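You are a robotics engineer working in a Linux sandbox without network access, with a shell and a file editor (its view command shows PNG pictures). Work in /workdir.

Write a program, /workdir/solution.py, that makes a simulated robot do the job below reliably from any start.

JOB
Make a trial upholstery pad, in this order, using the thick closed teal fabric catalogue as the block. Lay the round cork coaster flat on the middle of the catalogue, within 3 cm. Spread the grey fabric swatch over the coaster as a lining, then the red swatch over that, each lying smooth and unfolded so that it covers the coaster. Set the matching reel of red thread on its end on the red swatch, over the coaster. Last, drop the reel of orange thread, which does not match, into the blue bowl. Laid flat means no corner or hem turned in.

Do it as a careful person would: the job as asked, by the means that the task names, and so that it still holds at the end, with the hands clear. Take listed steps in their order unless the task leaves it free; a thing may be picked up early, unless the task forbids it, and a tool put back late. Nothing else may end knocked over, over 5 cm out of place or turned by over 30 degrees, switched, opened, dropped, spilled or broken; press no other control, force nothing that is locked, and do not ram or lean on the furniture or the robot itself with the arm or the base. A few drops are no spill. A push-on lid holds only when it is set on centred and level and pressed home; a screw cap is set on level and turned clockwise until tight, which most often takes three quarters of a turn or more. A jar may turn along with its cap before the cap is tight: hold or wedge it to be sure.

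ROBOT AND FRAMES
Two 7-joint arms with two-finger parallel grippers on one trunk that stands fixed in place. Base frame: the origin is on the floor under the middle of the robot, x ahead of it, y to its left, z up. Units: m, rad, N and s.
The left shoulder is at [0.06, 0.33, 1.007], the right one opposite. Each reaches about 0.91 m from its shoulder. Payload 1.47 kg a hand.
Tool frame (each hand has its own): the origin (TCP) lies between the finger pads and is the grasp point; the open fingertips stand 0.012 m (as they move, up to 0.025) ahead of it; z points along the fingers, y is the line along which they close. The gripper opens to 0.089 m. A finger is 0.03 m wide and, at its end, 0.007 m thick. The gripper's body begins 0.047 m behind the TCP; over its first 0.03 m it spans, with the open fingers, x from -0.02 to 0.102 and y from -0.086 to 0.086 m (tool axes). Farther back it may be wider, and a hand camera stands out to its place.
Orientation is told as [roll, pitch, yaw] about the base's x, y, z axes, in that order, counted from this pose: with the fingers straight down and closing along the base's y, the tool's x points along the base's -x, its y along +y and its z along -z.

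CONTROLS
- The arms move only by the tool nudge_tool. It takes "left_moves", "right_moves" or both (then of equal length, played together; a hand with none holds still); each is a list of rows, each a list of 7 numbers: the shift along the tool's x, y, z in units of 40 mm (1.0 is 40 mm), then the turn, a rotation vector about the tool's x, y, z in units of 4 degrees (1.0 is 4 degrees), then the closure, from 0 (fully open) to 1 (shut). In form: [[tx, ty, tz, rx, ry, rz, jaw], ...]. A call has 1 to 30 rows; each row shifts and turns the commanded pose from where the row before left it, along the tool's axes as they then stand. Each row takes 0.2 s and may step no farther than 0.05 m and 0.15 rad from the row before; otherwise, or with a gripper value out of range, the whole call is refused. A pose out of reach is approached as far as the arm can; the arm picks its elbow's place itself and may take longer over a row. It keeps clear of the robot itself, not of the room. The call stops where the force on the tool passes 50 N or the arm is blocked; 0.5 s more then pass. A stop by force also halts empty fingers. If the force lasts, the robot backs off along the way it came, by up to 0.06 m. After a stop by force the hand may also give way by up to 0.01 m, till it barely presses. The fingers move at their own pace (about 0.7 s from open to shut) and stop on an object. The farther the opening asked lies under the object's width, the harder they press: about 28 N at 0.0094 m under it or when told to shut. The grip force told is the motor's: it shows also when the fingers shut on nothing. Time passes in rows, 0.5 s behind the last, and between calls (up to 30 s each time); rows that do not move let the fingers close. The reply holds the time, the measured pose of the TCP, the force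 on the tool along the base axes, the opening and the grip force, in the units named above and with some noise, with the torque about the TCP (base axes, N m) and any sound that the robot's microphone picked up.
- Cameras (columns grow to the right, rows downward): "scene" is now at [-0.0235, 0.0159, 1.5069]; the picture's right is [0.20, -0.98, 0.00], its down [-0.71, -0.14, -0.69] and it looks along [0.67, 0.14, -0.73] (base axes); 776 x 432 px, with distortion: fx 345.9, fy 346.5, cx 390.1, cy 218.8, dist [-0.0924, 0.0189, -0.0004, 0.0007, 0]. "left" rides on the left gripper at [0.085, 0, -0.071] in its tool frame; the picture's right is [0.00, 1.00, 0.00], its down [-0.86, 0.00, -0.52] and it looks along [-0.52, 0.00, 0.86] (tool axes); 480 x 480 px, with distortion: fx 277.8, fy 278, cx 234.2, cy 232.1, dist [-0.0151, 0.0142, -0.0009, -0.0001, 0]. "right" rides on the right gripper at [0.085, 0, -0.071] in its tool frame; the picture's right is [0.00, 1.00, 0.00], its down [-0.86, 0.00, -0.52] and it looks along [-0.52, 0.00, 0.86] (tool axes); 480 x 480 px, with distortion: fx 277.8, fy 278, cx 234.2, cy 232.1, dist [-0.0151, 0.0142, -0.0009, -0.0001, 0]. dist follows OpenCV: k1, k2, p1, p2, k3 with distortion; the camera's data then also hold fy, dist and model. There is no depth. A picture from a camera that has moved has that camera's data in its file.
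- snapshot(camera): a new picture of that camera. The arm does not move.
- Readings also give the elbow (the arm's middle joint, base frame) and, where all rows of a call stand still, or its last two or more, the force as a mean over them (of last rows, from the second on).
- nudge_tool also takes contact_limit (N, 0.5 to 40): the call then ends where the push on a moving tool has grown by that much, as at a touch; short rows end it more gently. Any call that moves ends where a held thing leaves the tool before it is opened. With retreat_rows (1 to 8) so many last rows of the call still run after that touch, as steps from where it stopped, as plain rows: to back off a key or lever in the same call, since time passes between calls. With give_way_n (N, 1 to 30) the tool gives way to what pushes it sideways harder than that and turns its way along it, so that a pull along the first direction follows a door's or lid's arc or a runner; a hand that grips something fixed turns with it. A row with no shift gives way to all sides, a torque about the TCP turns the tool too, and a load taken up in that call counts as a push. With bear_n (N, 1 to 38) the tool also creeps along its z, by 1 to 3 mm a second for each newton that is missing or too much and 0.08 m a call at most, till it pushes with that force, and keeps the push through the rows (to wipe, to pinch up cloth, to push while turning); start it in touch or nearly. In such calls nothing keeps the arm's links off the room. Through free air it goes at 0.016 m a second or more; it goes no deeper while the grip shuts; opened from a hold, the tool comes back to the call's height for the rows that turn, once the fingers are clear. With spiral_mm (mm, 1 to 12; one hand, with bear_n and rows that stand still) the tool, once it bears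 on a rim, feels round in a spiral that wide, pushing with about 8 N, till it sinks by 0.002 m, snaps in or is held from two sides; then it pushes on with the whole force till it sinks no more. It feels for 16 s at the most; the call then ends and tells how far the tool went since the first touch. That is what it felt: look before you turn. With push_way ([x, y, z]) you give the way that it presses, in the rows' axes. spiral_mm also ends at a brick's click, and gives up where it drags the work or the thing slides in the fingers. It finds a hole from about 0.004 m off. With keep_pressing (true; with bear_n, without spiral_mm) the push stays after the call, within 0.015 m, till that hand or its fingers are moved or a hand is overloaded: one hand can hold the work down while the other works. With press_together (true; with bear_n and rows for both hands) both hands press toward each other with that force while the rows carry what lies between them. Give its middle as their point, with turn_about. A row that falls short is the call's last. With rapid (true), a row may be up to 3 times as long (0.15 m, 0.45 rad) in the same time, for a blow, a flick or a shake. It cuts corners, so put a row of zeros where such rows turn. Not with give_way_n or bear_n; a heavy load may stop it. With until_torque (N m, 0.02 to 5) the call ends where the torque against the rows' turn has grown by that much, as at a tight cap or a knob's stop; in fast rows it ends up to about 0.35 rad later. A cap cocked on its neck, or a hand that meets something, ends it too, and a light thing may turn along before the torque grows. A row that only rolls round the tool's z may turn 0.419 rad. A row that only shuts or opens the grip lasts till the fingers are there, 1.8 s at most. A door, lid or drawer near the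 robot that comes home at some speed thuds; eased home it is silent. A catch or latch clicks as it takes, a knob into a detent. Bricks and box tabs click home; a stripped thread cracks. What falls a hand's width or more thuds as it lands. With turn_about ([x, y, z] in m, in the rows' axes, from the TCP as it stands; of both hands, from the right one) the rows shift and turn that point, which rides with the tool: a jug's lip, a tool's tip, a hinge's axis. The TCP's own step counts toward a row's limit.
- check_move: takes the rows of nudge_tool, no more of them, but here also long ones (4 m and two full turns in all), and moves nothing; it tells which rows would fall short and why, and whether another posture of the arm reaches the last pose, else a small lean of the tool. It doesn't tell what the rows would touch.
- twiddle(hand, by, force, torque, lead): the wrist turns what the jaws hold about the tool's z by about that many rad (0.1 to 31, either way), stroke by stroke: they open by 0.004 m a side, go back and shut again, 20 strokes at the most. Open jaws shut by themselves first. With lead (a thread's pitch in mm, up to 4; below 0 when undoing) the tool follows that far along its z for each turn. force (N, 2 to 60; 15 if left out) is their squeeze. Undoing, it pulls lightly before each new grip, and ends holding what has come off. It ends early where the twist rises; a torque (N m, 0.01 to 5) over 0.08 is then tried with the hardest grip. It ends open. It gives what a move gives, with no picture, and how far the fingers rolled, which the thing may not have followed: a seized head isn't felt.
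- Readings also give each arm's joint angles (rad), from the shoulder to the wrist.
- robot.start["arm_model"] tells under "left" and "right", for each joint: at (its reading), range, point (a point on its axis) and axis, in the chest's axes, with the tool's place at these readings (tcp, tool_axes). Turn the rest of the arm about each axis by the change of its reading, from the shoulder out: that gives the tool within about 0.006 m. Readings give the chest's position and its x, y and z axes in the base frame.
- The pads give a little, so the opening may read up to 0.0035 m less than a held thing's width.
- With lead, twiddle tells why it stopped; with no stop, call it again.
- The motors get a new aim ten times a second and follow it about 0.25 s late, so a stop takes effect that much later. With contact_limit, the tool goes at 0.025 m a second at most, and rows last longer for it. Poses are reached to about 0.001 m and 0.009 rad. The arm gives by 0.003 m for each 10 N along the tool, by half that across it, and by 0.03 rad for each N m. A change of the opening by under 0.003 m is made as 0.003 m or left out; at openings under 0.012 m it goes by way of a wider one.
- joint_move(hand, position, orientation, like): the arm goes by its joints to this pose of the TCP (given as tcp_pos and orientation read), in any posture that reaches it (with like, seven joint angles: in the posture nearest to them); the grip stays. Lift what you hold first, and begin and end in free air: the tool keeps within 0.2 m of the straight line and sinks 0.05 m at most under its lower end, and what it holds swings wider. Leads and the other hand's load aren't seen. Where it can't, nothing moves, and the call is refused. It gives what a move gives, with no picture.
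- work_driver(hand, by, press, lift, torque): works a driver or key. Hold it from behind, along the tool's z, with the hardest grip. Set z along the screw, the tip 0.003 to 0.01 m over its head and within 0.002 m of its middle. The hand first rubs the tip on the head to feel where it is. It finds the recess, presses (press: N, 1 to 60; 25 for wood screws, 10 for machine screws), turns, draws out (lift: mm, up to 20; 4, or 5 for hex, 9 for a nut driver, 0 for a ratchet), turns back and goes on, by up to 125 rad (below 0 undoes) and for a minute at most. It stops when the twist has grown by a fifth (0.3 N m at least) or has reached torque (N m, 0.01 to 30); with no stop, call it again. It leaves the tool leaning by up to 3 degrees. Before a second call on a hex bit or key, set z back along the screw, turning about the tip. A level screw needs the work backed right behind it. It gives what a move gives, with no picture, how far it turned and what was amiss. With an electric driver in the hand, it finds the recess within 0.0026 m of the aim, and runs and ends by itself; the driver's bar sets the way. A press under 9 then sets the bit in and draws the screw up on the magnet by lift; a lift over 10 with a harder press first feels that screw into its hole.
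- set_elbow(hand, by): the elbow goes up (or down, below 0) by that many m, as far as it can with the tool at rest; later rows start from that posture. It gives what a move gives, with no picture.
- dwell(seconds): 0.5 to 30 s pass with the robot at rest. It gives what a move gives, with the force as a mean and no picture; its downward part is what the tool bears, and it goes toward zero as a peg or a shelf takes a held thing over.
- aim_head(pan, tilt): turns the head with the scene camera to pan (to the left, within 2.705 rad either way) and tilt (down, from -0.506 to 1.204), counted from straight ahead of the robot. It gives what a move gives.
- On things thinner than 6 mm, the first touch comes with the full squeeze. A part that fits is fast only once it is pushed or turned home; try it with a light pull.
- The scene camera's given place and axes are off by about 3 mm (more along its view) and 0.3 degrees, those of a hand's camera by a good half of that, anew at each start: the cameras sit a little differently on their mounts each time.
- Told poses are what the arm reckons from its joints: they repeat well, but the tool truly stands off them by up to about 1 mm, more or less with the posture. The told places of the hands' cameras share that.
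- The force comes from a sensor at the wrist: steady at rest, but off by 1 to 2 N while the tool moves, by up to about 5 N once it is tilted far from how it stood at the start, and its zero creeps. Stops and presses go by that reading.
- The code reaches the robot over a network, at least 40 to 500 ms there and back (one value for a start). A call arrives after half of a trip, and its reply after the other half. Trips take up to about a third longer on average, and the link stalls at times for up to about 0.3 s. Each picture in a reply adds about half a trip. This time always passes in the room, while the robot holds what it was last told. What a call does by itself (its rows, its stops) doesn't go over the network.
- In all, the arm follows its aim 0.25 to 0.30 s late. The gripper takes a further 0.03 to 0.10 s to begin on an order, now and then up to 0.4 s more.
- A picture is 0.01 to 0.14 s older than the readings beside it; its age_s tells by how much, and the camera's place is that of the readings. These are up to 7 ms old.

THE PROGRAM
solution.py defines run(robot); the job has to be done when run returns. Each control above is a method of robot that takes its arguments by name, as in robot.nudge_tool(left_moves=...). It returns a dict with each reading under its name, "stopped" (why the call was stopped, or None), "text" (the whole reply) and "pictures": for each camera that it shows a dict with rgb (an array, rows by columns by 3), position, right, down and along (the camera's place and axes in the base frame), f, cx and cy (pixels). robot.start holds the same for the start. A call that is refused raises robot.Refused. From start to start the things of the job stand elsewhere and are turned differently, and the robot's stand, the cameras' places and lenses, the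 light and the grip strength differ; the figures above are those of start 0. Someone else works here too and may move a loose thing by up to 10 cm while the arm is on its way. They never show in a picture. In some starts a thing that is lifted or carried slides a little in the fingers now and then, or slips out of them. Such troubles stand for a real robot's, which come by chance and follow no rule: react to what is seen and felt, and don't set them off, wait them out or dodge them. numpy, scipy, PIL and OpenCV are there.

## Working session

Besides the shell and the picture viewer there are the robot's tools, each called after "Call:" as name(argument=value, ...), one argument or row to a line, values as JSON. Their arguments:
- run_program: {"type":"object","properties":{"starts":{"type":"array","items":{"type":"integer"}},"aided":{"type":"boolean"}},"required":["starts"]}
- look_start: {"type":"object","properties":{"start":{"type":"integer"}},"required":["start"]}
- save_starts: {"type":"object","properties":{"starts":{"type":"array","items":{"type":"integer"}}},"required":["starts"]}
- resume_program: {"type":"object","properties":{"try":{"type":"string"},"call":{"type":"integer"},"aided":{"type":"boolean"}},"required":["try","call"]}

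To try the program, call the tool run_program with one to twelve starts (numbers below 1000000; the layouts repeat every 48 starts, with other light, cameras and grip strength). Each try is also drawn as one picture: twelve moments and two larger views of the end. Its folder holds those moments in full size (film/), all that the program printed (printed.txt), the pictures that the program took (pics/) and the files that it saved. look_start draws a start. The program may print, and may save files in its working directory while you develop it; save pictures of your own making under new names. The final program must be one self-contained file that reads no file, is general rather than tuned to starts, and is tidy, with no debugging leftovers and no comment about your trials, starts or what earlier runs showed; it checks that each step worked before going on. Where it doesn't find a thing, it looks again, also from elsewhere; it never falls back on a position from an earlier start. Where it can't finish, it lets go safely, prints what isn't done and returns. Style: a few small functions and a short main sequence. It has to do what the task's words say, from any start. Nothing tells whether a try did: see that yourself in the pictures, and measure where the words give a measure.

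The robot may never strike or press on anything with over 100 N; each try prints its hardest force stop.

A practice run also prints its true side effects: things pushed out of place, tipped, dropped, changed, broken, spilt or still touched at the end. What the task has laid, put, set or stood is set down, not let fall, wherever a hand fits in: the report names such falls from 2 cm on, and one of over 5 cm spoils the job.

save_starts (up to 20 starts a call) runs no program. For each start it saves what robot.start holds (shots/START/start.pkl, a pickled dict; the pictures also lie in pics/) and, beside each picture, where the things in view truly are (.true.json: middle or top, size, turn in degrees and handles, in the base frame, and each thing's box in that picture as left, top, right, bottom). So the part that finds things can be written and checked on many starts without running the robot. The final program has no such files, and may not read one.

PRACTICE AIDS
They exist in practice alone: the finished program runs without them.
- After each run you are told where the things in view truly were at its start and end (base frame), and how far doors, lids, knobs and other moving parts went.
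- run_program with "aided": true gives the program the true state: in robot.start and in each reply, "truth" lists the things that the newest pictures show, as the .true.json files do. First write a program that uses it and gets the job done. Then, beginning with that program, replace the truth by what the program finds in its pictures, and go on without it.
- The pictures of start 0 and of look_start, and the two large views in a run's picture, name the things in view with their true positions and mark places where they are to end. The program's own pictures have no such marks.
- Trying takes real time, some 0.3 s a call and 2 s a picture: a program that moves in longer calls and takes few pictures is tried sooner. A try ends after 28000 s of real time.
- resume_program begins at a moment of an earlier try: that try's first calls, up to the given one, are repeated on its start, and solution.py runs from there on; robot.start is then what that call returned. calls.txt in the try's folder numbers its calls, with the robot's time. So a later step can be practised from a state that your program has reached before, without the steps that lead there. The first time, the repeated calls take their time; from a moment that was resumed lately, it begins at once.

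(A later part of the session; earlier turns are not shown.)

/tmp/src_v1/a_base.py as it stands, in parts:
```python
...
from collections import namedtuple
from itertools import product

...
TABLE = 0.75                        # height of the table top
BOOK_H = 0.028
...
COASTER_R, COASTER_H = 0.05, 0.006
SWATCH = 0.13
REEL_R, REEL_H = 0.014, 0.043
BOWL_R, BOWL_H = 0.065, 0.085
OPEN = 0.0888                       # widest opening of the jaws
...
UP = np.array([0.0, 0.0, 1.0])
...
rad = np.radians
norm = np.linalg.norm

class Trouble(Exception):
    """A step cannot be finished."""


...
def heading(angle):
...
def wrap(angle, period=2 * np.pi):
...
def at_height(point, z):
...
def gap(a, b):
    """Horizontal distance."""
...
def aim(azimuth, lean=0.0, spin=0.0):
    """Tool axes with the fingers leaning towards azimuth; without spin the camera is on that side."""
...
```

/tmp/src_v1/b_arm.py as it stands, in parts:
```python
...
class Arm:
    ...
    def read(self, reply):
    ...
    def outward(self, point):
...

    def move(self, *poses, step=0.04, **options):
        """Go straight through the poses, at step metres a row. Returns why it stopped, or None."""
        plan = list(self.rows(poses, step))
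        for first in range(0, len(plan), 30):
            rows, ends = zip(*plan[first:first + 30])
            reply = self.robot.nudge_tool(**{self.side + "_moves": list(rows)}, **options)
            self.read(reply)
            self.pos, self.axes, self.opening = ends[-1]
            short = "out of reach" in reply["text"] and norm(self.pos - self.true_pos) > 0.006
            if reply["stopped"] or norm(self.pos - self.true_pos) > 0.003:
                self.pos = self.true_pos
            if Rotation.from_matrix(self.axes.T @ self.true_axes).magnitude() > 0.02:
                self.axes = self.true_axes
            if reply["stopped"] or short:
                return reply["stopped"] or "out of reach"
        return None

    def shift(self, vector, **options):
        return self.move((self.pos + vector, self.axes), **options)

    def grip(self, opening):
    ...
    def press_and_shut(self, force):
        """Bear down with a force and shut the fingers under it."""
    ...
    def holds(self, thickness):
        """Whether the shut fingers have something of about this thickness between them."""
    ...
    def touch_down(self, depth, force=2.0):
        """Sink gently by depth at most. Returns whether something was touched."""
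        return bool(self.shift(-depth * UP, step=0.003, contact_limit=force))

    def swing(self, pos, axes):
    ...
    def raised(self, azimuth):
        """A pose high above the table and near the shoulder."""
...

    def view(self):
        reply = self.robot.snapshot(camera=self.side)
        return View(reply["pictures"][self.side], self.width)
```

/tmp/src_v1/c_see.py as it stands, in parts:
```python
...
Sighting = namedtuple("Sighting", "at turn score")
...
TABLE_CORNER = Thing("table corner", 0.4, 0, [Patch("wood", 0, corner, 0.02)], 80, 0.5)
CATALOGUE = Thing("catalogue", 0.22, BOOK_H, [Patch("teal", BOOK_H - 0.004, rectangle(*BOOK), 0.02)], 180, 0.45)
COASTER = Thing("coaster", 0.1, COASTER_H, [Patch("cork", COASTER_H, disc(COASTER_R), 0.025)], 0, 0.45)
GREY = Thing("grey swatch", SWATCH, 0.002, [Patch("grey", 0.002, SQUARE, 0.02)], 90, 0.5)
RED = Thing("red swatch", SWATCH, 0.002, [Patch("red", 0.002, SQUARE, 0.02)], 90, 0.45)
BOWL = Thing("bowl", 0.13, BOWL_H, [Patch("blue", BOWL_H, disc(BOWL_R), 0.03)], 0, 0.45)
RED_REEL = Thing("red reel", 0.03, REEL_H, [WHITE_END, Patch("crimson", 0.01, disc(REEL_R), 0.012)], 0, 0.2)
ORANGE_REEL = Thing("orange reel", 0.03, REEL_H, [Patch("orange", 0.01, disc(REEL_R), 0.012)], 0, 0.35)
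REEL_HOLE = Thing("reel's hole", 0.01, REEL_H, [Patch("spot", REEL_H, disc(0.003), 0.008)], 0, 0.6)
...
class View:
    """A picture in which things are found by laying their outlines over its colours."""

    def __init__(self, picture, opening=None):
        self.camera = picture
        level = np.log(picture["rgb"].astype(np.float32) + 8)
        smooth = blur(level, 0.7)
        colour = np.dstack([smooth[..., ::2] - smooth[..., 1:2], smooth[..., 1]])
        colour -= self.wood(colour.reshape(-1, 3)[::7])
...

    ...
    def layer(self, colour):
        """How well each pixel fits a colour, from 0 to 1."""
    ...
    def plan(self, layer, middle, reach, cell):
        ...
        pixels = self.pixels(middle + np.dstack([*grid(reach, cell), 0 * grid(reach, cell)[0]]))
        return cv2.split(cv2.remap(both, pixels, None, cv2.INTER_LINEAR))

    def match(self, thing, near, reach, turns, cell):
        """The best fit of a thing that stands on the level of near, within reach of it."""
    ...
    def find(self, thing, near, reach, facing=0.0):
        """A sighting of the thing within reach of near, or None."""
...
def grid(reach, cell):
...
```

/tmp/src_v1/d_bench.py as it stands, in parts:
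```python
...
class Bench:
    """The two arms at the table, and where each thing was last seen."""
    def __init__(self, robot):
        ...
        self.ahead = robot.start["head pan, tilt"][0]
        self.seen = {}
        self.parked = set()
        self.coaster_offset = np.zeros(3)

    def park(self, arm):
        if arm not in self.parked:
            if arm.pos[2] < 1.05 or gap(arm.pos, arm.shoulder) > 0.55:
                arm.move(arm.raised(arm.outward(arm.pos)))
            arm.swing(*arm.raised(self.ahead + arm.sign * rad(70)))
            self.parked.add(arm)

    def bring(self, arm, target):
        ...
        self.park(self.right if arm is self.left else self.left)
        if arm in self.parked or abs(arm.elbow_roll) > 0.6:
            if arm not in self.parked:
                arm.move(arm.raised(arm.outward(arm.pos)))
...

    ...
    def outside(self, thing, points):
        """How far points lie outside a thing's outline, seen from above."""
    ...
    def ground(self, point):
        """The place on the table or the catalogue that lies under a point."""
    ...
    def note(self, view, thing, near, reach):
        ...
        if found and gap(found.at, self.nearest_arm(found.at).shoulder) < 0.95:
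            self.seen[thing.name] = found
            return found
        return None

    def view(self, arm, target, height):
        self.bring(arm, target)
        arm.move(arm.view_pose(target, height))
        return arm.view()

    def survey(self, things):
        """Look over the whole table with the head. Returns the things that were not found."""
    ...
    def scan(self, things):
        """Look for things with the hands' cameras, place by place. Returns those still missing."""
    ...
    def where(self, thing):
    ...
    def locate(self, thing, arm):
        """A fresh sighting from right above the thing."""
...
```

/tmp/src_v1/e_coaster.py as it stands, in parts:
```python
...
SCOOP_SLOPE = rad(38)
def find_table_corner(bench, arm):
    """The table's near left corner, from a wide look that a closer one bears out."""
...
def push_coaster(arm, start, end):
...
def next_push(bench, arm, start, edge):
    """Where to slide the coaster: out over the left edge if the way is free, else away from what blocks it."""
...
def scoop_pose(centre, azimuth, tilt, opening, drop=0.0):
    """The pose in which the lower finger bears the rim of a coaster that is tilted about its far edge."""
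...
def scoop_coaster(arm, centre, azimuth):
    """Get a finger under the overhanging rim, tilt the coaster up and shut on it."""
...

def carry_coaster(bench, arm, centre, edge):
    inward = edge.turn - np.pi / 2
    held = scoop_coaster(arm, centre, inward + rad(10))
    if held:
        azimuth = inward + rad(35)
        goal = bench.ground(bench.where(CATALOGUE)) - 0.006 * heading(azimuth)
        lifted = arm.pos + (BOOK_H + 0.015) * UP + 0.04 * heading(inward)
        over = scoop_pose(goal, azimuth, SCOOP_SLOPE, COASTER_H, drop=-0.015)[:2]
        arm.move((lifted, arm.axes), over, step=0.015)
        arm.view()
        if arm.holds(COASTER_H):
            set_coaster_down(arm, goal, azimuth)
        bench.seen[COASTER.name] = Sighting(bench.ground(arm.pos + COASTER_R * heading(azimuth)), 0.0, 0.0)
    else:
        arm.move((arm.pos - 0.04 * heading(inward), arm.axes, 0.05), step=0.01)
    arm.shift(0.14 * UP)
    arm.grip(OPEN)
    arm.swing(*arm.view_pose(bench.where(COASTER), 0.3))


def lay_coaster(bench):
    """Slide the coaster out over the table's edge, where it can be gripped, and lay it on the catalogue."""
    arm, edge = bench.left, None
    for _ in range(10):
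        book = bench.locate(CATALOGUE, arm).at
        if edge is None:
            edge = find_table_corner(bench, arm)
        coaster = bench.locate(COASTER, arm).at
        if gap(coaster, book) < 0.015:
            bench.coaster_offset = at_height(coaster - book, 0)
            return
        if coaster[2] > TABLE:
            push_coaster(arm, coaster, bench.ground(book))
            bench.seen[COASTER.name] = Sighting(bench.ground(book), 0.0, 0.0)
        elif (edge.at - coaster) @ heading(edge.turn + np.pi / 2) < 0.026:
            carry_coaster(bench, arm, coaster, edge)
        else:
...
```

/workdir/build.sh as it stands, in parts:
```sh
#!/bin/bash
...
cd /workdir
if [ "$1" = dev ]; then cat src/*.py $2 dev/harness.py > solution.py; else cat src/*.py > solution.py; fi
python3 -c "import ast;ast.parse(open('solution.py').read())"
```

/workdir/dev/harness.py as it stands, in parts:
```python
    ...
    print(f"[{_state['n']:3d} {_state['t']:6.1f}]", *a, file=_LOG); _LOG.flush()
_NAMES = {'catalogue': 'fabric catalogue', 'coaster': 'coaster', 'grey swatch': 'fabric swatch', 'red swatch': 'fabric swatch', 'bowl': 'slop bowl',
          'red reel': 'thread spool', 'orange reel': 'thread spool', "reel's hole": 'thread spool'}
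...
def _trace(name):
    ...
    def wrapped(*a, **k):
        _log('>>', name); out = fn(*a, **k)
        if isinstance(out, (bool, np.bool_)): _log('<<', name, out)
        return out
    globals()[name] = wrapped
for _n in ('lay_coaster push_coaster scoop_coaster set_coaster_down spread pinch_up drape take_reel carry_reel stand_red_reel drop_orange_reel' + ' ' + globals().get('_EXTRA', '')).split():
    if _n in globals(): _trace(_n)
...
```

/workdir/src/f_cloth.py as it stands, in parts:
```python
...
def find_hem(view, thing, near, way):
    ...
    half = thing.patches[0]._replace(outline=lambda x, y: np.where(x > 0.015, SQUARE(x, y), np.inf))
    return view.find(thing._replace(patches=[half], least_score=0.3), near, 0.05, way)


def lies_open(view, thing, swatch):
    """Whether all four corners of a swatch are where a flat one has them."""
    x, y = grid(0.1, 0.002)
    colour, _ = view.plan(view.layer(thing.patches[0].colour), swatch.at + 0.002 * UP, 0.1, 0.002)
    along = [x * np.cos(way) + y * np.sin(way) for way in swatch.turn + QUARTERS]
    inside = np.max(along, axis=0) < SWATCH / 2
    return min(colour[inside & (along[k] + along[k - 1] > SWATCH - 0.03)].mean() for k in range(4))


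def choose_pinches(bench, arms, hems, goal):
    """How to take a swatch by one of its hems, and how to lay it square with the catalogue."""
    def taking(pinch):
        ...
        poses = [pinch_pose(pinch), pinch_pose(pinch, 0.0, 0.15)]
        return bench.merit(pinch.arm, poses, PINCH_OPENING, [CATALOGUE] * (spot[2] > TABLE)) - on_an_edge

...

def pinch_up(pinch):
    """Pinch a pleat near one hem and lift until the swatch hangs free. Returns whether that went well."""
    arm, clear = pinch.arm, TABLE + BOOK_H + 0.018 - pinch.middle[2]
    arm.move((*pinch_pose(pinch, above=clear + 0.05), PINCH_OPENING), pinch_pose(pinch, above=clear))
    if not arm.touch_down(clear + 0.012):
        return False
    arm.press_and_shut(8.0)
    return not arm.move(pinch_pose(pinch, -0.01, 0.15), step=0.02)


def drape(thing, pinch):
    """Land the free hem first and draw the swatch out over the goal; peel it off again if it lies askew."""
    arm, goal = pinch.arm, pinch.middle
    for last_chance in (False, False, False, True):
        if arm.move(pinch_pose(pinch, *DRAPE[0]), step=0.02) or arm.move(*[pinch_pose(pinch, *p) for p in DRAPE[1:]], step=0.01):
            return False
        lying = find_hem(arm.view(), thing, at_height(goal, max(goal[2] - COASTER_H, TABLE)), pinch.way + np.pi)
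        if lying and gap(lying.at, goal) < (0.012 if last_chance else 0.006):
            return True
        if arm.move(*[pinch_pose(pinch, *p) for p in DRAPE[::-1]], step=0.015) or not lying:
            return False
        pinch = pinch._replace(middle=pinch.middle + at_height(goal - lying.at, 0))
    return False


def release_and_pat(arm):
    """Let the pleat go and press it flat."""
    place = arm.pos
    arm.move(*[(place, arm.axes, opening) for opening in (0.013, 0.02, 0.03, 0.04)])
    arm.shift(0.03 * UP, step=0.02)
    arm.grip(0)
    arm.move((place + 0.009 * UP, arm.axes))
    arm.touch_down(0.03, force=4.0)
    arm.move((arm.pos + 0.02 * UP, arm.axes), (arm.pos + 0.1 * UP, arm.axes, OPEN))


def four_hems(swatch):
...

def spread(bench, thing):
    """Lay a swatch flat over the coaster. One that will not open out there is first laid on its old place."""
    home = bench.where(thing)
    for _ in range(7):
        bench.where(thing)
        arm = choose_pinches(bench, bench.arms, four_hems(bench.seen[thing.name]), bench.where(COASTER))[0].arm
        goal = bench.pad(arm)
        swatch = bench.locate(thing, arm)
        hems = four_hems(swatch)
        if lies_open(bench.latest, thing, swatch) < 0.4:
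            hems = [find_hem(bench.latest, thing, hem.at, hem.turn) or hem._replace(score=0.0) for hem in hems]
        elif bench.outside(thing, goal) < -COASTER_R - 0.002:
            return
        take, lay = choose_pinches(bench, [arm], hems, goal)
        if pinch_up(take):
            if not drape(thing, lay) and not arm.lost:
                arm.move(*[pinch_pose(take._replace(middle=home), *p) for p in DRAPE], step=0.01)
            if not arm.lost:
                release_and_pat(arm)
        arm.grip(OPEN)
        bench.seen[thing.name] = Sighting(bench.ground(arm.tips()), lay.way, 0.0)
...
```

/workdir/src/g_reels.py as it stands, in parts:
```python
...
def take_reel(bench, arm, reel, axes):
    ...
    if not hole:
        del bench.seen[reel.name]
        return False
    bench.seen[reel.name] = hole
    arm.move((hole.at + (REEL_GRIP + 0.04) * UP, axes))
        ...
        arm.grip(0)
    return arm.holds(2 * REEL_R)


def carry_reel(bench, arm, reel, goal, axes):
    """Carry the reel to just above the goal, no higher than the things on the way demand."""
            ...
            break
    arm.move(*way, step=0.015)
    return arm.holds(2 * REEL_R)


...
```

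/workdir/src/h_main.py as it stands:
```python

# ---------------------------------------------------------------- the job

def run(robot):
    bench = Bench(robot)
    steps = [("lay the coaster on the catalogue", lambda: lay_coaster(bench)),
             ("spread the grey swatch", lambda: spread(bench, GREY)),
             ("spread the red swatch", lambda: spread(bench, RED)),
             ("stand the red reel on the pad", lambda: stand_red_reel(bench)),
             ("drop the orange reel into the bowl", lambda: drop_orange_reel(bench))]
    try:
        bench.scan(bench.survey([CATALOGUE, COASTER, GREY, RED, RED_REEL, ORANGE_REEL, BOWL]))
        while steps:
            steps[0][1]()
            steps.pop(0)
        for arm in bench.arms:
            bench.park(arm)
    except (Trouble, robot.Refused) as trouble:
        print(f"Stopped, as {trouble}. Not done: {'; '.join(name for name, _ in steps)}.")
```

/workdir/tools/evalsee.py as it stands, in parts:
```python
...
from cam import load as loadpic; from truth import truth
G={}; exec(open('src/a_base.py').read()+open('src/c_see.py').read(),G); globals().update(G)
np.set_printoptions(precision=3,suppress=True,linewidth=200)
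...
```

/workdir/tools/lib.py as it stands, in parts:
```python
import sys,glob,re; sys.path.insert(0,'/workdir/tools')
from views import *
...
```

View /workdir/view/t.jpg

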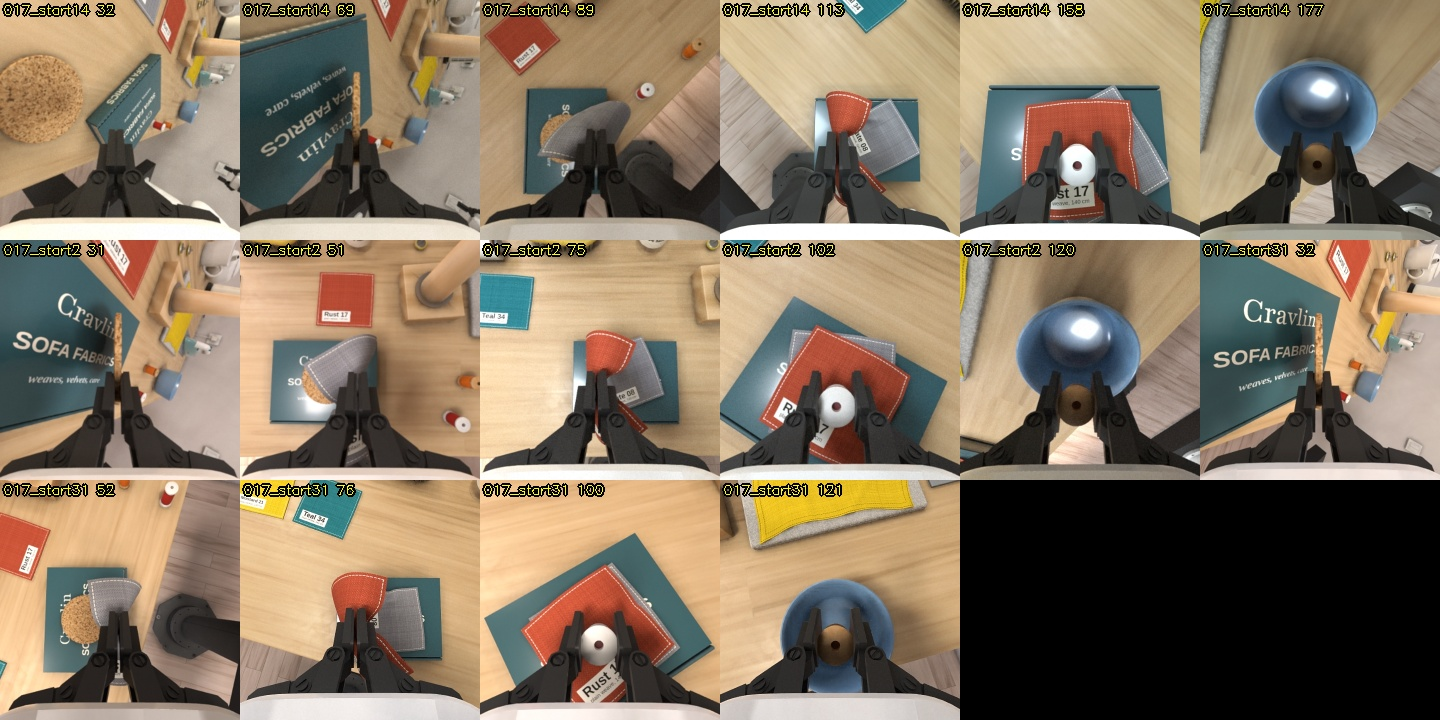

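```bash
cd /workdir && cat > /tmp/g.py <<'E'
import sys; sys.path.insert(0,'/workdir/tools')
from lib import *
def plan(self, layer, middle, reach, cell):
    both = np.dstack([layer, 1 - layer]) * self.clear[..., None] + LAM*(1-self.clear[...,None])
    pixels = self.pixels(middle + np.dstack([*S.grid(reach, cell), 0 * S.grid(reach, cell)[0]]))
    return cv2.split(cv2.remap(both, pixels, None, cv2.INTER_LINEAR, borderValue=(LAM,LAM)))
S.View.plan=plan
for r in runs('017'):
    V=views(r); L=log(r); seen={int(l[1:4]) for l in L if 'SEE' in l}
    for n,cam,p,tr,_ in V:
        w=width_at(L,n)
        if cam=='scene' or n in seen or w>0.04: continue
        ph=phase_at(L,n); last=[l for l in L if '>>' in l and int(l[1:4])<n]
        bowl=any('drop_orange' in l for l in last)
        t=truth(V,n,'slop bowl' if bowl else 'fabric catalogue')[0]; th=S.BOWL if bowl else S.CATALOGUE
        out=''; v=S.View(p,w)
        for LAM in (0,0.5,0.75):
            f=v.find(th._replace(least_score=0,turns=min(th.turns,60)),S.at_height(t['centre'],0.75)+[0.03,-0.04,0],0.16,np.radians(t['yaw']))
            out+=' | %.2f %12s %3s'%(f.score,np.round((f.at-t['centre'])[:2]*1000),round(S.wrap(np.degrees(f.turn)-t['yaw'],180)) if not bowl else '')
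        print('%-12s %3d %-13s %-9s'%(r,n,ph,th.name),out)
E
python3 /tmp/g.py
```

```text
017_start14   32 scoop_coaster catalogue  | 0.41      [4. 5.]  -1 | 0.62      [4. 5.]  -1 | 0.74      [3. 5.]  -1
017_start14   69 scoop_coaster catalogue  | 0.26  [ 35. -40.]  -4 | 0.54    [ 0. -1.]   0 | 0.72      [0. 0.]   0
017_start14   89 drape         catalogue  | 0.31    [ 1. -1.]   0 | 0.57    [ 1. -1.]   0 | 0.73    [ 1. -1.]   0
017_start14  113 drape         catalogue  | 0.26    [ 0. -1.]   0 | 0.44    [ 0. -3.]   0 | 0.58 [ -90. -144.]  25
017_start14  158 carry_reel    catalogue  | 0.31    [ 1. -3.]   0 | 0.56    [ 1. -3.]   0 | 0.71    [ 0. -3.]   0
017_start14  177 carry_reel    bowl       | 0.43    [-2.  0.]     | 0.59    [-2.  0.]     | 0.68    [-2.  1.]    
017_start15   36 scoop_coaster catalogue  | 0.27  [ 25. -12.]   0 | 0.52      [1. 1.]   0 | 0.71      [1. 1.]   0
017_start15   56 drape         catalogue  | 0.36      [0. 4.]   0 | 0.58      [0. 4.]   0 | 0.70      [0. 4.]   0
017_start15   88 drape         catalogue  | 0.39      [1. 5.]   1 | 0.61      [0. 4.]   0 | 0.74      [0. 4.]   0
017_start15  111 carry_reel    catalogue  | 0.32      [1. 4.]   0 | 0.58      [1. 4.]   0 | 0.75      [1. 4.]   0
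017_start15  127 carry_reel    bowl       | 0.31      [6. 1.]     | 0.58      [0. 2.]     | 0.76      [0. 3.]    
017_start18   31 scoop_coaster catalogue  | 0.20    [ 6. -8.]   1 | 0.49    [ 5. -5.]   0 | 0.68    [ 5. -4.]  -1
017_start18   67 drape         catalogue  | 0.40    [-1.  0.]   0 | 0.61    [-1.  0.]   0 | 0.74    [-1.  0.]   0
017_start18   91 drape         catalogue  | 0.28    [-1.  4.]   0 | 0.51    [-1.  4.]   0 | 0.65    [-1.  4.]   0
017_start18  113 carry_reel    catalogue  | 0.29    [-1.  3.]   0 | 0.54    [-1.  3.]   0 | 0.69    [-1.  3.]   0
017_start18  131 carry_reel    bowl       | 0.30      [4. 3.]     | 0.58    [-2.  2.]     | 0.76    [-2.  2.]    
017_start2    31 scoop_coaster catalogue  | 0.26  [ -1. -42.]   1 | 0.51    [-1. -6.]   0 | 0.70    [-1. -5.]   0
017_start2    51 drape         catalogue  | 0.35    [-1.  1.]   0 | 0.56    [-1.  1.]   0 | 0.69    [-1.  1.]   0
017_start2    75 drape         catalogue  | 0.32      [1. 1.]   0 | 0.53      [0. 1.]   0 | 0.65      [0. 1.]   0
017_start2   102 carry_reel    catalogue  | 0.29      [0. 0.]   1 | 0.54    [-1.  1.]   0 | 0.69    [-1.  1.]   0
017_start2   120 carry_reel    bowl       | 0.44      [0. 2.]     | 0.60      [0. 2.]     | 0.69      [0. 2.]    
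017_start31   32 scoop_coaster catalogue  | 0.27  [  8. -32.]   0 | 0.52    [ 0. -8.]   1 | 0.71    [ 0. -8.]   1
017_start31   52 drape         catalogue  | 0.31    [-3.  0.]   0 | 0.57    [-3.  1.]   0 | 0.72    [-3.  1.]   0
017_start31   76 drape         catalogue  | 0.32      [2. 4.]   0 | 0.51      [1. 4.]   0 | 0.63      [1. 4.]   0
017_start31  100 carry_reel    catalogue  | 0.37    [-1. -1.]   0 | 0.63    [-1.  0.]   0 | 0.79    [-1.  0.]   0
017_start31  121 carry_reel    bowl       | 0.30    [ 5. -0.]     | 0.58    [ 1. -0.]     | 0.77    [ 1. -0.]    
017_start39   31 scoop_coaster catalogue  | 0.25  [ 15. -39.]   1 | 0.49  [  5. -11.]   3 | 0.67  [  4. -10.]   3
017_start39   51 drape         catalogue  | 0.30    [ 0. -4.]   0 | 0.55    [ 0. -4.]   0 | 0.71    [ 0. -4.]   0
017_start39   75 drape         catalogue  | 0.40      [3. 3.]   0 | 0.61      [3. 3.]   0 | 0.72      [3. 3.]   0
017_start39   96 carry_reel    catalogue  | 0.32      [4. 3.]   0 | 0.57      [4. 3.]   0 | 0.71      [4. 3.]   0
017_start39  114 carry_reel    bowl       | 0.30      [4. 0.]     | 0.59      [2. 0.]     | 0.78      [2. 0.]    
017_start44   33 scoop_coaster catalogue  | 0.21  [ 49. -51.] -17 | 0.51    [ 2. -1.]  -1 | 0.70    [ 2. -1.]  -1
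017_start44   53 drape         catalogue  | 0.34      [0. 1.]   0 | 0.59      [0. 1.]   0 | 0.75      [0. 1.]   0
017_start44   79 drape         catalogue  | 0.33      [2. 3.]   0 | 0.52      [2. 1.]   0 | 0.63      [2. 1.]   0
017_start44  106 carry_reel    catalogue  | 0.37      [4. 3.]   1 | 0.63      [4. 1.]   0 | 0.78      [4. 1.]   0
017_start44  124 carry_reel    bowl       | 0.43    [ 1. -3.]     | 0.59    [ 1. -2.]     | 0.68    [ 1. -2.]    
017_start47   30 scoop_coaster catalogue  | 0.19    [-1. -9.]   8 | 0.48    [-3. -4.]   5 | 0.67    [-3.  1.]   1
017_start47   50 drape         catalogue  | 0.29    [-1.  3.]   1 | 0.55    [-1.  3.]   1 | 0.71    [-1.  3.]   1
017_start47   74 drape         catalogue  | 0.26      [0. 1.]   1 | 0.50      [0. 1.]   0 | 0.64      [0. 1.]   0
017_start47   97 carry_reel    catalogue  | 0.32      [0. 0.]   0 | 0.59      [0. 0.]   0 | 0.75      [0. 0.]   0
017_start47  115 carry_reel    bowl       | 0.27      [0. 1.]     | 0.56    [-2.  1.]     | 0.74    [-2.  1.]    
```

```bash
cd /workdir && python3 - <<'E'
def sub(path, old, new, count=1):
    s=open(path).read(); assert old in s, (path, old); open(path,'w').write(s.replace(old,new,count))

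sub('src/a_base.py','''class Trouble(Exception):
    """A step cannot be finished."""
''','''class Setback(Exception):
    """A move went wrong; the step can be taken up again."""


class Trouble(Exception):
    """A step cannot be finished."""
''')

s=open('src/b_arm.py').read()
old=s[s.index('    def move(self'):s.index('    def shift(')]
sub('src/b_arm.py',old,'''    def move(self, *poses, step=0.04, **options):
        """Go straight through the poses, at step metres a row. Returns whether a contact_limit ended it."""
        plan = list(self.rows(poses, step))
        for first in range(0, len(plan), 30):
            rows, ends = zip(*plan[first:first + 30])
            reply = self.robot.nudge_tool(**{self.side + "_moves": list(rows)}, **options)
            self.read(reply)
            self.pos, self.axes, self.opening = ends[-1]
            if reply["stopped"] or norm(self.pos - self.true_pos) > 0.003:
                self.pos = self.true_pos
            if Rotation.from_matrix(self.axes.T @ self.true_axes).magnitude() > 0.02:
                self.axes = self.true_axes
            if reply["stopped"] and "contact_limit" in options and "left the tool" not in reply["text"]:
                return True
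            if reply["stopped"]:
                raise Setback(reply["stopped"])
        return False

''')
sub('src/b_arm.py','''        return bool(self.shift(-depth * UP, step=0.003, contact_limit=force))
''','''        return self.shift(-depth * UP, step=0.003, contact_limit=force)

    def let_go(self):
        """Open a little, rise clear and open wide."""
        self.move((self.pos, self.axes, self.width + 0.009), (self.pos, self.axes, self.width + 0.023))
        self.move((self.pos + 0.05 * UP, self.axes), (self.pos + 0.12 * UP, self.axes, OPEN), step=0.02)
''')
sub('src/b_arm.py','''        return View(reply["pictures"][self.side], self.width)''','''        return View(reply["pictures"][self.side], self.width, unseen=0.5 if self.opening < 0.001 else 0.0)''')
sub('src/c_see.py','''    """A picture in which things are found by laying their outlines over its colours."""

    def __init__(self, picture, opening=None):
        self.camera = picture
''','''    """A picture in which things are found by laying their outlines over its colours.

    What the picture does not show counts as fitting by the share unseen."""

    def __init__(self, picture, opening=None, unseen=0.0):
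        self.camera, self.unseen = picture, unseen
''')
sub('src/c_see.py','''        both = np.dstack([layer, 1 - layer]) * self.clear[..., None]
''','''        both = (np.dstack([layer, 1 - layer]) - self.unseen) * self.clear[..., None]
''')
sub('src/c_see.py','''cv2.INTER_LINEAR))

    def match''','''cv2.INTER_LINEAR) + self.unseen)

    def match''')
E
sed -n 1,200p src/d_bench.py | grep -n "def "
```

```text
5:def outline_of_hand(opening):
17:    def __init__(self, robot):
25:    def park(self, arm):
32:    def bring(self, arm, target):
41:    def nearest_arm(self, point):
44:    def outside(self, thing, points):
50:    def ground(self, point):
55:    def clearance(self, points, ignore=()):
61:    def merit(self, arm, poses, opening, ignore=()):
69:    def note(self, view, thing, near, reach):
79:    def view(self, arm, target, height):
84:    def survey(self, things):
93:    def scan(self, things):
102:    def search(self, thing):
106:    def where(self, thing):
111:    def locate(self, thing, arm):
122:    def pad(self, arm):
```

```bash
cd /workdir && python3 - <<'E'
def sub(path, old, new, count=1):
    s=open(path).read(); assert old in s, (path, old); open(path,'w').write(s.replace(old,new,count))
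def between(path, a, b):
    s=open(path).read(); return s[s.index(a):s.index(b) if b else None]

B='src/d_bench.py'
sub(B,'''        self.seen = {}
''','''        self.seen, self.first_seen = {}, {}
        self.latest_view = None
''')
sub(B,'''            self.seen[thing.name] = found
            return found
        return None
''','''            self.seen[thing.name] = found
            self.first_seen.setdefault(thing.name, found)
            return found
        return None

    def expect(self, thing, place):
        """Remember where to look for a thing that has been handled."""
        self.seen[thing.name] = Sighting(self.ground(place), self.ahead, 0.0)
''')
sub(B,'''        return arm.view()

    def survey''','''        self.latest_view = arm.view()
        return self.latest_view

    def survey''')
sub(B,between(B,'    def pad(self',None),'''    def glance(self, thing, arm):
        """Look past what the hand holds. Returns how far the thing has been moved since it was last seen."""
        last = self.seen[thing.name]
        found = arm.view().find(thing._replace(turns=min(thing.turns, 60)), last.at, 0.13, last.turn)
        if not found or gap(found.at, last.at) < 0.015:
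            return np.zeros(3)
        self.seen[thing.name] = found
        return found.at - last.at

    def pad(self, arm):
        """The middle of the coaster's top, once it lies on the catalogue."""
        self.expect(COASTER, self.locate(CATALOGUE, arm).at + self.coaster_offset)
        return self.where(COASTER) + COASTER_H * UP

    def free_hands(self, thing):
        """After a setback: set down whatever is still held, rise clear and note where the thing was left."""
        for arm in set(self.arms) - self.parked:
            self.expect(thing, arm.pos)
            with suppress(Setback):
                if arm.opening < 0.001 < arm.width:
                    arm.touch_down(arm.pos[2] - TABLE)
            with suppress(Setback):
                arm.let_go()
''')
sub('src/a_base.py','from itertools','from contextlib import suppress\nfrom itertools')

C='src/e_coaster.py'
sub(C,between(C,'def carry_coaster',None),'''def carry_coaster(bench, arm, centre, edge):
    inward = edge.turn - np.pi / 2
    if scoop_coaster(arm, centre, inward + rad(10)):
        azimuth = inward + rad(35)
        goal = bench.ground(bench.where(CATALOGUE)) - 0.006 * heading(azimuth)
        lifted = arm.pos + (BOOK_H + 0.015) * UP + 0.04 * heading(inward)
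        arm.move((lifted, arm.axes), scoop_pose(goal, azimuth, SCOOP_SLOPE, COASTER_H, drop=-0.015)[:2], step=0.015)
        moved = bench.glance(CATALOGUE, arm)
        arm.shift(moved, step=0.015)
        set_coaster_down(arm, goal + moved, azimuth)
        bench.expect(COASTER, goal + moved)
    else:
        arm.move((arm.pos - 0.04 * heading(inward), arm.axes, 0.05), step=0.01)
    arm.shift(0.14 * UP)
    arm.grip(OPEN)


def lay_coaster(bench, coaster):
    """Slide the coaster out over the table's edge, where it can be gripped, and lay it on the catalogue."""
    arm = bench.left
    book = bench.locate(CATALOGUE, arm).at
    if TABLE_CORNER.name not in bench.seen:
        bench.seen[TABLE_CORNER.name] = find_table_corner(bench, arm)
    edge = bench.seen[TABLE_CORNER.name]
    place = bench.locate(coaster, arm).at
    if gap(place, book) < 0.015:
        bench.coaster_offset = at_height(place - book, 0)
        return True
    if (edge.at - place) @ heading(edge.turn + np.pi / 2) < 0.026:
        carry_coaster(bench, arm, place, edge)
    else:
        end = bench.ground(book) if place[2] > TABLE else next_push(bench, arm, place, edge)
        push_coaster(arm, place, end)
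        bench.expect(coaster, end)
    return False
''')
sub(B,'''        if arm in self.parked or abs(arm.elbow_roll) > 0.6:
''','''        if arm in self.parked or abs(arm.elbow_roll) > 0.6 or abs(arm.axes[2, 1]) > 0.5:
''')
sub(B,'''            if arm not in self.parked:
                arm.move(arm.raised(arm.outward(arm.pos)))
''','''            if arm not in self.parked:
                arm.rise()
''')
sub(B,'''            if arm.pos[2] < 1.05 or gap(arm.pos, arm.shoulder) > 0.55:
                arm.move(arm.raised(arm.outward(arm.pos)))
''','''            arm.rise()
''')
sub('src/b_arm.py','''    def view(self):''','''    def rise(self):
        """Get up into free air, from where the arm can be swung."""
        if abs(self.axes[2, 1]) > 0.5:
            self.move((at_height(self.pos, max(self.pos[2], 0.98)), self.axes))
        elif self.pos[2] < 1.05 or gap(self.pos, self.shoulder) > 0.55:
            self.move(self.raised(self.outward(self.pos)))

    def view(self):''')

F='src/f_cloth.py'
sub(F,'least_score=0.3), near','least_score=0.4), near')
sub(F,between(F,'def lies_open','def choose_pinches'),'''def lies_open(view, thing, swatch):
    """Whether a swatch has cloth at all four corners, as a flat one has."""
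    x, y = grid(0.1, 0.002)
    colour, _ = view.plan(view.layer(thing.patches[0].colour), swatch.at + 0.002 * UP, 0.1, 0.002)
    along = [x * np.cos(way) + y * np.sin(way) for way in swatch.turn + QUARTERS]
    inside = np.max(along, axis=0) < SWATCH / 2
    return min(colour[inside & (along[k] + along[k - 1] > SWATCH - 0.03)].mean() for k in range(4)) > 0.4


''')
sub(F,'[CATALOGUE] * (spot[2] > TABLE))','[CATALOGUE] if spot[2] > TABLE else [])')
sub(F,between(F,'def pinch_up','def release_and_pat'),'''def pinch_up(pinch):
    """Pinch a pleat near one hem and lift until the swatch hangs free."""
    arm, clear = pinch.arm, TABLE + BOOK_H + 0.018 - pinch.middle[2]
    arm.move((*pinch_pose(pinch, above=clear + 0.05), PINCH_OPENING), pinch_pose(pinch, above=clear))
    if not arm.touch_down(clear + 0.012):
        raise Setback("the swatch was not reached")
    arm.press_and_shut(8.0)
    arm.move(pinch_pose(pinch, -0.01, 0.15), step=0.02)


def drape(pinch):
    """Land the free hem first and draw the swatch out over the pinch's middle."""
    pinch.arm.move(pinch_pose(pinch, *DRAPE[0]), step=0.02)
    pinch.arm.move(*[pinch_pose(pinch, *point) for point in DRAPE[1:]], step=0.01)


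def drape_over_coaster(bench, thing, pinch):
    """Drape, and peel the swatch off again as long as it lies askew. Returns whether it lies well."""
    arm = pinch.arm
    arm.move(pinch_pose(pinch, *DRAPE[0]), step=0.02)
    correction = bench.glance(CATALOGUE, arm)
    goal = bench.ground(pinch.middle + correction)
    for tolerance in 0.006, 0.007, 0.009, 0.012:
        pinch = pinch._replace(middle=pinch.middle + correction)
        drape(pinch)
        lying = find_hem(arm.view(), thing, goal, pinch.way + np.pi)
        if lying and gap(lying.at, goal) < tolerance:
            return True
        arm.move(*[pinch_pose(pinch, *point) for point in DRAPE[::-1]], step=0.015)
        if not lying:
            break
        correction = goal - lying.at
    return False


''')
sub(F,between(F,'def spread',None),'''def spread(bench, thing):
    """Lay a swatch flat over the coaster. One that will not open out there goes back to its old place first."""
    bench.where(thing)
    arm = choose_pinches(bench, bench.arms, four_hems(bench.seen[thing.name]), bench.where(COASTER))[0].arm
    goal = bench.pad(arm)
    swatch = bench.locate(thing._replace(least_score=0.3), arm)
    hems = four_hems(swatch)
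    if not lies_open(bench.latest_view, thing, swatch):
        hems = [find_hem(bench.latest_view, thing, hem.at, hem.turn) or hem._replace(score=0.0) for hem in hems]
    elif bench.outside(thing, goal) < -COASTER_R - 0.002:
        return True
    take, lay = choose_pinches(bench, [arm], hems, goal)
    pinch_up(take)
    if not drape_over_coaster(bench, thing, lay):
        lay = take._replace(middle=bench.first_seen[thing.name].at)
        drape(lay)
    release_and_pat(arm)
    bench.expect(thing, lay.middle)
    return False
''')

G='src/g_reels.py'
sub(G,between(G,'def let_go',None),'''def stand_reel(bench, reel):
    rough = bench.where(COASTER) + (COASTER_H + REEL_GRIP) * UP
    arm, take, leave = choose_reel_grip(bench, reel, rough, upright=True)
    goal = bench.pad(arm) + 0.002 * UP
    hole = bench.latest_view.find(REEL_HOLE, goal, 0.02)
    if hole:
        bench.seen[reel.name] = hole
        return True
    take_reel(bench, arm, reel, take)
    carry_reel(bench, arm, reel, goal + REEL_GRIP * UP, leave)
    arm.move((goal + bench.glance(CATALOGUE, arm) + (REEL_GRIP + 0.018) * UP, leave), step=0.01)
    arm.touch_down(0.035)
    arm.let_go()
    bench.expect(reel, arm.pos)
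    return False


def drop_reel(bench, reel):
    arm, take, leave = choose_reel_grip(bench, reel, bench.where(BOWL) + (BOWL_H + 0.05) * UP, upright=False)
    bowl = bench.locate(BOWL, arm).at
    if gap(bench.where(reel), bowl) < BOWL_R:
        return True
    take_reel(bench, arm, reel, take)
    carry_reel(bench, arm, reel, bowl + (BOWL_H + REEL_GRIP) * UP, leave)
    arm.shift(bench.glance(BOWL, arm), step=0.015)
    arm.touch_down(arm.pos[2] - (TABLE + BOWL_H - 0.028 + 0.035 * leave[2, 0]))
    arm.let_go()
    bench.expect(reel, arm.pos)
    return False
''')
sub(G,'''        del bench.seen[reel.name]
        return False
''','''        raise Setback(f"the {reel.name} is not where it was")
''')
sub(G,'''    return arm.holds(2 * REEL_R)


def carry''','''    if not arm.holds(2 * REEL_R):
        raise Setback(f"the {reel.name} was missed")


def carry''')
sub(G,'''    arm.move(*way, step=0.015)
    return arm.holds(2 * REEL_R)
''','''    arm.move(*way, step=0.015)
''')
open('src/h_main.py','w').write('''

# ---------------------------------------------------------------- the job

# Each step looks first and returns True if it sees its work done; else it does one round of work.
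STEPS = [("lay the coaster on the catalogue", lay_coaster, COASTER),
         ("spread the grey swatch", spread, GREY),
         ("spread the red swatch", spread, RED),
         ("stand the red reel on the pad", stand_reel, RED_REEL),
         ("drop the orange reel into the bowl", drop_reel, ORANGE_REEL)]


def persist(bench, step, thing):
    for _ in range(12):
        try:
            if step(bench, thing):
                return
        except (Setback, bench.robot.Refused):
            bench.free_hands(thing)
    raise Trouble(f"the {thing.name} does not come to its place")


def run(robot):
    bench, to_do = Bench(robot), list(STEPS)
    try:
        bench.scan(bench.survey([CATALOGUE, COASTER, GREY, RED, RED_REEL, ORANGE_REEL, BOWL]))
        while to_do:
            persist(bench, *to_do[0][1:])
            del to_do[0]
    except (Trouble, Setback, robot.Refused) as trouble:
        print(f"Stopped: {trouble}. Not done: {'; '.join(name for name, *_ in to_do)}.")
    for arm in bench.arms:
        with suppress(Setback, robot.Refused):
            bench.park(arm)
''')
H='dev/harness.py'
sub(H,"'lay_coaster push_coaster scoop_coaster set_coaster_down spread pinch_up drape take_reel carry_reel stand_red_reel drop_orange_reel'","'push_coaster scoop_coaster set_coaster_down pinch_up drape drape_over_coaster release_and_pat lies_open take_reel carry_reel persist'")
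sub(H,'''        _log('>>', name); out = fn(*a, **k)
''','''        _log('>>', name, a[2].name if name == 'persist' else ''); _state['phase'] = name
        try: out = fn(*a, **k)
        except (Setback, Trouble) as e:
            _log('<< RAISED', name, repr(e)); raise
''')
E
cat > /tmp/o.py <<'E'
import sys; sys.path.insert(0,'/workdir/tools')
from lib import *
import inspect
src=open('/workdir/src/f_cloth.py').read(); src=src[src.index('def lies_open'):src.index('def choose_pinches')].replace(' > 0.4','')
exec(src,S.__dict__)
out=[]
for r in runs('014','015','017','018'):
    try: V={v[0]:v for v in views(r)}
    except Exception: continue
    for l in log(r):
        m=re.match(r'\[\s*(\d+) .*SEE (grey|red) swatch ([\d.]+) \w+ \[(.*?)\] (-?\d+) .*lies_open=([\d.]+)',l)
        if m and V[int(m[1])][1]!='scene' and float(m[3])>0.3:
            v=S.View(V[int(m[1])][2],0.0888); at=np.array(m[4].split(),float)
            out.append((round(float(S.lies_open(v,S.GREY if m[2]=='grey' else S.RED,S.Sighting(at,np.radians(float(m[5])),0))),2),m[2],float(m[3]),float(m[6]),at[2]>0.76,r,int(m[1])))
out.sort()
for o in out[:22]: print(*o)
print(len(out))
E
python3 /tmp/o.py
```

```text
0.0 grey 0.31 0.7 True 018_start14 80
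0.0 grey 0.31 0.97 False 018_start14 70
0.0 grey 0.49 1.0 False 017_start15 7
0.0 grey 0.5 0.67 False 018_start14 16
0.0 grey 0.52 0.69 True 018_start14 38
0.0 grey 0.56 0.74 False 018_start14 28
0.5 red 0.77 1.0 True 017_start2 89
0.53 red 0.74 1.0 True 017_start14 124
0.54 red 0.74 1.0 True 017_start39 86
0.54 red 0.75 1.0 True 015_start0 94
0.55 red 0.74 1.0 False 015_start0 77
0.55 red 0.75 1.0 True 017_start18 102
0.57 red 0.75 1.0 True 017_start47 87
0.58 red 0.74 1.0 False 017_start2 69
0.58 red 0.76 1.0 False 017_start18 85
0.59 grey 0.83 1.0 False 018_start14 6
0.59 red 0.75 1.0 True 017_start15 101
0.59 red 0.76 1.0 False 017_start14 107
0.63 red 0.77 1.0 False 017_start47 68
0.64 red 0.79 1.0 False 017_start15 82
0.65 red 0.78 1.0 True 017_start31 87
0.66 grey 0.79 1.0 True 017_start31 66
53
```

```bash
cd /workdir && sed -i 's/for k in range(4)) > 0.4/for k in range(4)) > 0.3/' src/f_cloth.py && cat > dev/x3.py <<'E'

def _experiment(robot):
    """drop the reels while they are being carried, and look at them"""
    bench = Bench(robot); arm = bench.right; bench.parked.add(bench.left)
    arm.opening = 0.0
    book = bench.seen['catalogue'] = Sighting(np.array([0.497, 0.068, 0.75]), rad(-45), 1)
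    def spools(): return [t for t in _state['truth'] if t['name'] == 'thread spool']
    def fall(vec, w=0.032):
        rows = [r for r, _ in arm.rows([(arm.pos + vec, arm.axes)], 0.015)]
        for r in rows[-2:]: r[6] = 1 - w / OPEN
        for r in rows[-3:-2]: r[6] = 1 - 0.027 / OPEN
        arm.read(robot.nudge_tool(right_moves=rows)); arm.pos = arm.true_pos; arm.opening = w
        arm.shift(0.1 * UP); arm.grip(OPEN)
        bench.view(arm, at_height(arm.pos, TABLE), 0.28)
        t = min(spools(), key=lambda t: gap(t['centre'], arm.pos)); print(t)
        return t
    arm.shift(0.055 * UP, step=0.015)
    for k in range(4):
        t = fall(np.array([0.07 if k % 2 == 0 else -0.07, 0.02, 0]))
        if t['tilt'] > 5: break
        bench.expect(RED_REEL, np.array(t['centre']))
        take_reel(bench, arm, RED_REEL, aim(0.3, rad(40))); arm.shift((0.055 + 0.015 * k) * UP, step=0.015)
    else:
        arm.move((arm.pos - 0.06 * UP, aim(0.3, rad(-10)))); t = fall(np.array([0, 0.02, 0]))
    bench.expect(ORANGE_REEL, np.array([0.441, -0.271, 0.75]))
    for k in range(4):
        take_reel(bench, arm, ORANGE_REEL, aim(0.3, rad(40))); arm.shift(0.085 * UP, step=0.015)
        t = fall(np.array([0.0, -0.05 if k % 2 == 0 else 0.05, 0]))
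        if t['tilt'] > 5: break
        bench.expect(ORANGE_REEL, np.array(t['centre']))
    else:
        take_reel(bench, arm, ORANGE_REEL, aim(0.3, rad(40))); arm.move((arm.pos + 0.02 * UP, arm.axes), (arm.pos + 0.02 * UP, aim(0.3, rad(-10)))); t = fall(np.array([0, 0.02, 0]))
    bench.survey([RED_REEL, ORANGE_REEL])
E
./build.sh dev dev/x3.py
```

```text
(no output)
```

Call:
resume_program(
  try="017_start14",
  call=156,
  aided=true,
)

```text
start 14: the program ran to its end; ended at 367 s after 63 calls; force stops 0; side effects: none; picture: runs/019_start14/film.png
truly, at the start (base frame, m): coaster middle [0.489, 0.301, 0.753], turned 132.0 degrees; fabric catalogue middle [0.497, 0.068, 0.764], turned 135.0 degrees; fabric swatch middle [0.746, 0.139, 0.751], its own corners [[0.679, 0.203, 0.751], [0.683, 0.074, 0.751], [0.812, 0.076, 0.751], [0.808, 0.205, 0.751]], 100% lying open; coaster top [0.489, 0.301, 0.756], turned 132.0 degrees; fabric swatch middle [0.746, -0.021, 0.751], its own corners [[0.684, 0.047, 0.752], [0.678, -0.082, 0.751], [0.807, -0.089, 0.751], [0.813, 0.04, 0.751]], 100% lying open; thread spool middle [0.451, -0.125, 0.771], turned 176.0 degrees; thread spool middle [0.441, -0.271, 0.771], turned -30.0 degrees; slop bowl middle [0.516, -0.535, 0.793], turned 156.0 degrees; fabric catalogue cover middle [0.495, 0.065, 0.776], turned to -0.0 degrees (shut 0.0, open 178.0); spare sofa leg middle [0.75, -0.21, 0.879], turned -86.0 degrees; spare corner block middle [0.75, -0.21, 0.769], turned -86.0 degrees
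truly, at the end (base frame, m): fabric catalogue middle [0.497, 0.068, 0.764], turned 135.0 degrees; fabric swatch middle [0.515, 0.051, 0.783], its own corners [[0.476, 0.132, 0.779], [0.434, 0.011, 0.779], [0.557, -0.031, 0.779], [0.593, 0.094, 0.779]], 100% lying open; coaster top [0.501, 0.066, 0.784], turned 169.0 degrees; fabric swatch middle [0.501, 0.063, 0.786], its own corners [[0.41, 0.057, 0.779], [0.508, -0.026, 0.779], [0.591, 0.066, 0.78], [0.497, 0.152, 0.779]], 100% lying open; thread spool middle [0.425, -0.184, 0.771], turned 52.0 degrees; thread spool middle [0.442, -0.048, 0.764], turned 4.0 degrees; slop bowl middle [0.516, -0.535, 0.793], turned 156.0 degrees; spare sofa leg middle [0.75, -0.21, 0.879], turned -86.0 degrees; spare corner block middle [0.75, -0.21, 0.769], turned -86.0 degrees; fabric catalogue cover middle [0.495, 0.065, 0.776], turned to -0.0 degrees (shut 0.0, open 178.0); pressing board middle [0.778, -0.48, 0.757], turned -90.0 degrees; armrest cover middle [0.78, -0.484, 0.765], its own corners [[0.656, -0.327, 0.765], [0.657, -0.621, 0.765], [0.884, -0.631, 0.769], [0.884, -0.339, 0.766]], 100% lying open
truly, parts that move: fabric catalogue cover turns from 0 (shut) to 178 (open) degrees: -0 at the start, -0 to -0 on the way, -0 at the end; sticky lint roll turns from 0 (shut) to 360 (open) degrees: -0 at the start, -0 to -0 on the way, -0 at the end; dial turns from 0 (shut) to 355 (open) degrees: 0 at the start, 0 to 0 on the way, 0 at the end; sewing drawer slides from 0 (shut) to 320 (open) mm: 0 at the start, 0 to 0 on the way, 0 at the end
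{'name': 'thread spool', 'centre': [0.441, -0.271, 0.771], 'size': [0.028, 0.028, 0.043], 'yaw': -30.0, 'tilt': 0, 'foot_top_z': [0.75, 0.793]}
{'name': 'thread spool', 'centre': [0.43, -0.245, 0.771], 'size': [0.028, 0.028, 0.043], 'yaw': -18.0, 'tilt': 0, 'foot_top_z': [0.75, 0.793]}
{'name': 'thread spool', 'centre': [0.489, -0.224, 0.771], 'size': [0.028, 0.028, 0.043], 'yaw': -18.0, 'tilt': 0, 'foot_top_z': [0.75, 0.793]}
{'name': 'thread spool', 'centre': [0.481, -0.172, 0.771], 'size': [0.028, 0.028, 0.043], 'yaw': 177.0, 'tilt': 0, 'foot_top_z': [0.75, 0.793]}
{'name': 'thread spool', 'centre': [0.425, -0.184, 0.771], 'size': [0.028, 0.028, 0.043], 'yaw': 52.0, 'tilt': 0, 'foot_top_z': [0.75, 0.793]}
"solution.py", line 940, in run
    try: globals().get('_experiment', _run)(_Spy(robot))
         ~~~~~~~~~~~~~~~~~~~~~~~~~~~~~~~~~~^^^^^^^^^^^^^
  File "solution.py", line 877, in _experiment
    take_reel(bench, arm, ORANGE_REEL, aim(0.3, rad(40))); arm.shift(0.085 * UP, step=0.015)
    ~~~~~~~~~^^^^^^^^^^^^^^^^^^^^^^^^^^^^^^^^^^^^^^^^^^^^
  File "solution.py", line 931, in wrapped
    try: out = fn(*a, **k)
               ~~^^^^^^^^^
  File "solution.py", line 766, in take_reel
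    raise Setback(f"the {reel.name} is not where it was")
<run_path>.Setback: the orange reel is not where it was
```

```bash
cd /workdir && grep -v '  nudge\|  joint' runs/019_start14/log.txt | cut -c1-160 | head -24; python3 tools/views.py 019_start14 4 0.6
```

```text
[  8  294.1] >> take_reel 
[ 10  296.3] SEE reel's hole 0.88 ok [ 0.44  -0.273  0.75 ] 0 err [-1. -2.] centre=[0.441, -0.271, 0.771] tilt=0
[ 22  312.4] >> take_reel 
[ 24  314.6] SEE reel's hole 0.91 ok [ 0.429 -0.247  0.75 ] 0 err [-1. -2.] centre=[0.43, -0.245, 0.771] tilt=0
[ 34  328.5] >> take_reel 
[ 36  330.8] SEE reel's hole 0.89 ok [ 0.487 -0.226  0.75 ] 0 err [-2. -2.] centre=[0.489, -0.224, 0.771] tilt=0
[ 46  344.1] >> take_reel 
[ 48  346.6] SEE reel's hole 0.93 ok [ 0.48  -0.173  0.75 ] 0 err [-1. -1.] centre=[0.481, -0.172, 0.771] tilt=0
[ 61  364.9] >> take_reel 
[ 63  367.1] SEE reel's hole 0.00 NO [ 0.415 -0.275  0.75 ] 0 err [-10. -91.] centre=[0.425, -0.184, 0.771] tilt=0
[ 63  367.1] << RAISED take_reel Setback('the orange reel is not where it was')
[ 63  367.1] Traceback (most recent call last):
  File "solution.py", line 940, in run
    try: globals().get('_experiment', _run)(_Spy(robot))
         ~~~~~~~~~~~~~~~~~~~~~~~~~~~~~~~~~~^^^^^^^^^^^^^
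  File "solution.py", line 877, in _experiment
    take_reel(bench, arm, ORANGE_REEL, aim(0.3, rad(40))); arm.shift(0.085 * UP, step=0.015)
    ~~~~~~~~~^^^^^^^^^^^^^^^^^^^^^^^^^^^^^^^^^^^^^^^^^^^^
  File "solution.py", line 931, in wrapped
    try: out = fn(*a, **k)
               ~~^^^^^^^^^
  File "solution.py", line 766, in take_reel
    raise Setback(f"the {reel.name} is not where it was")
<run_path>.Setback: the orange reel is not where it was
```

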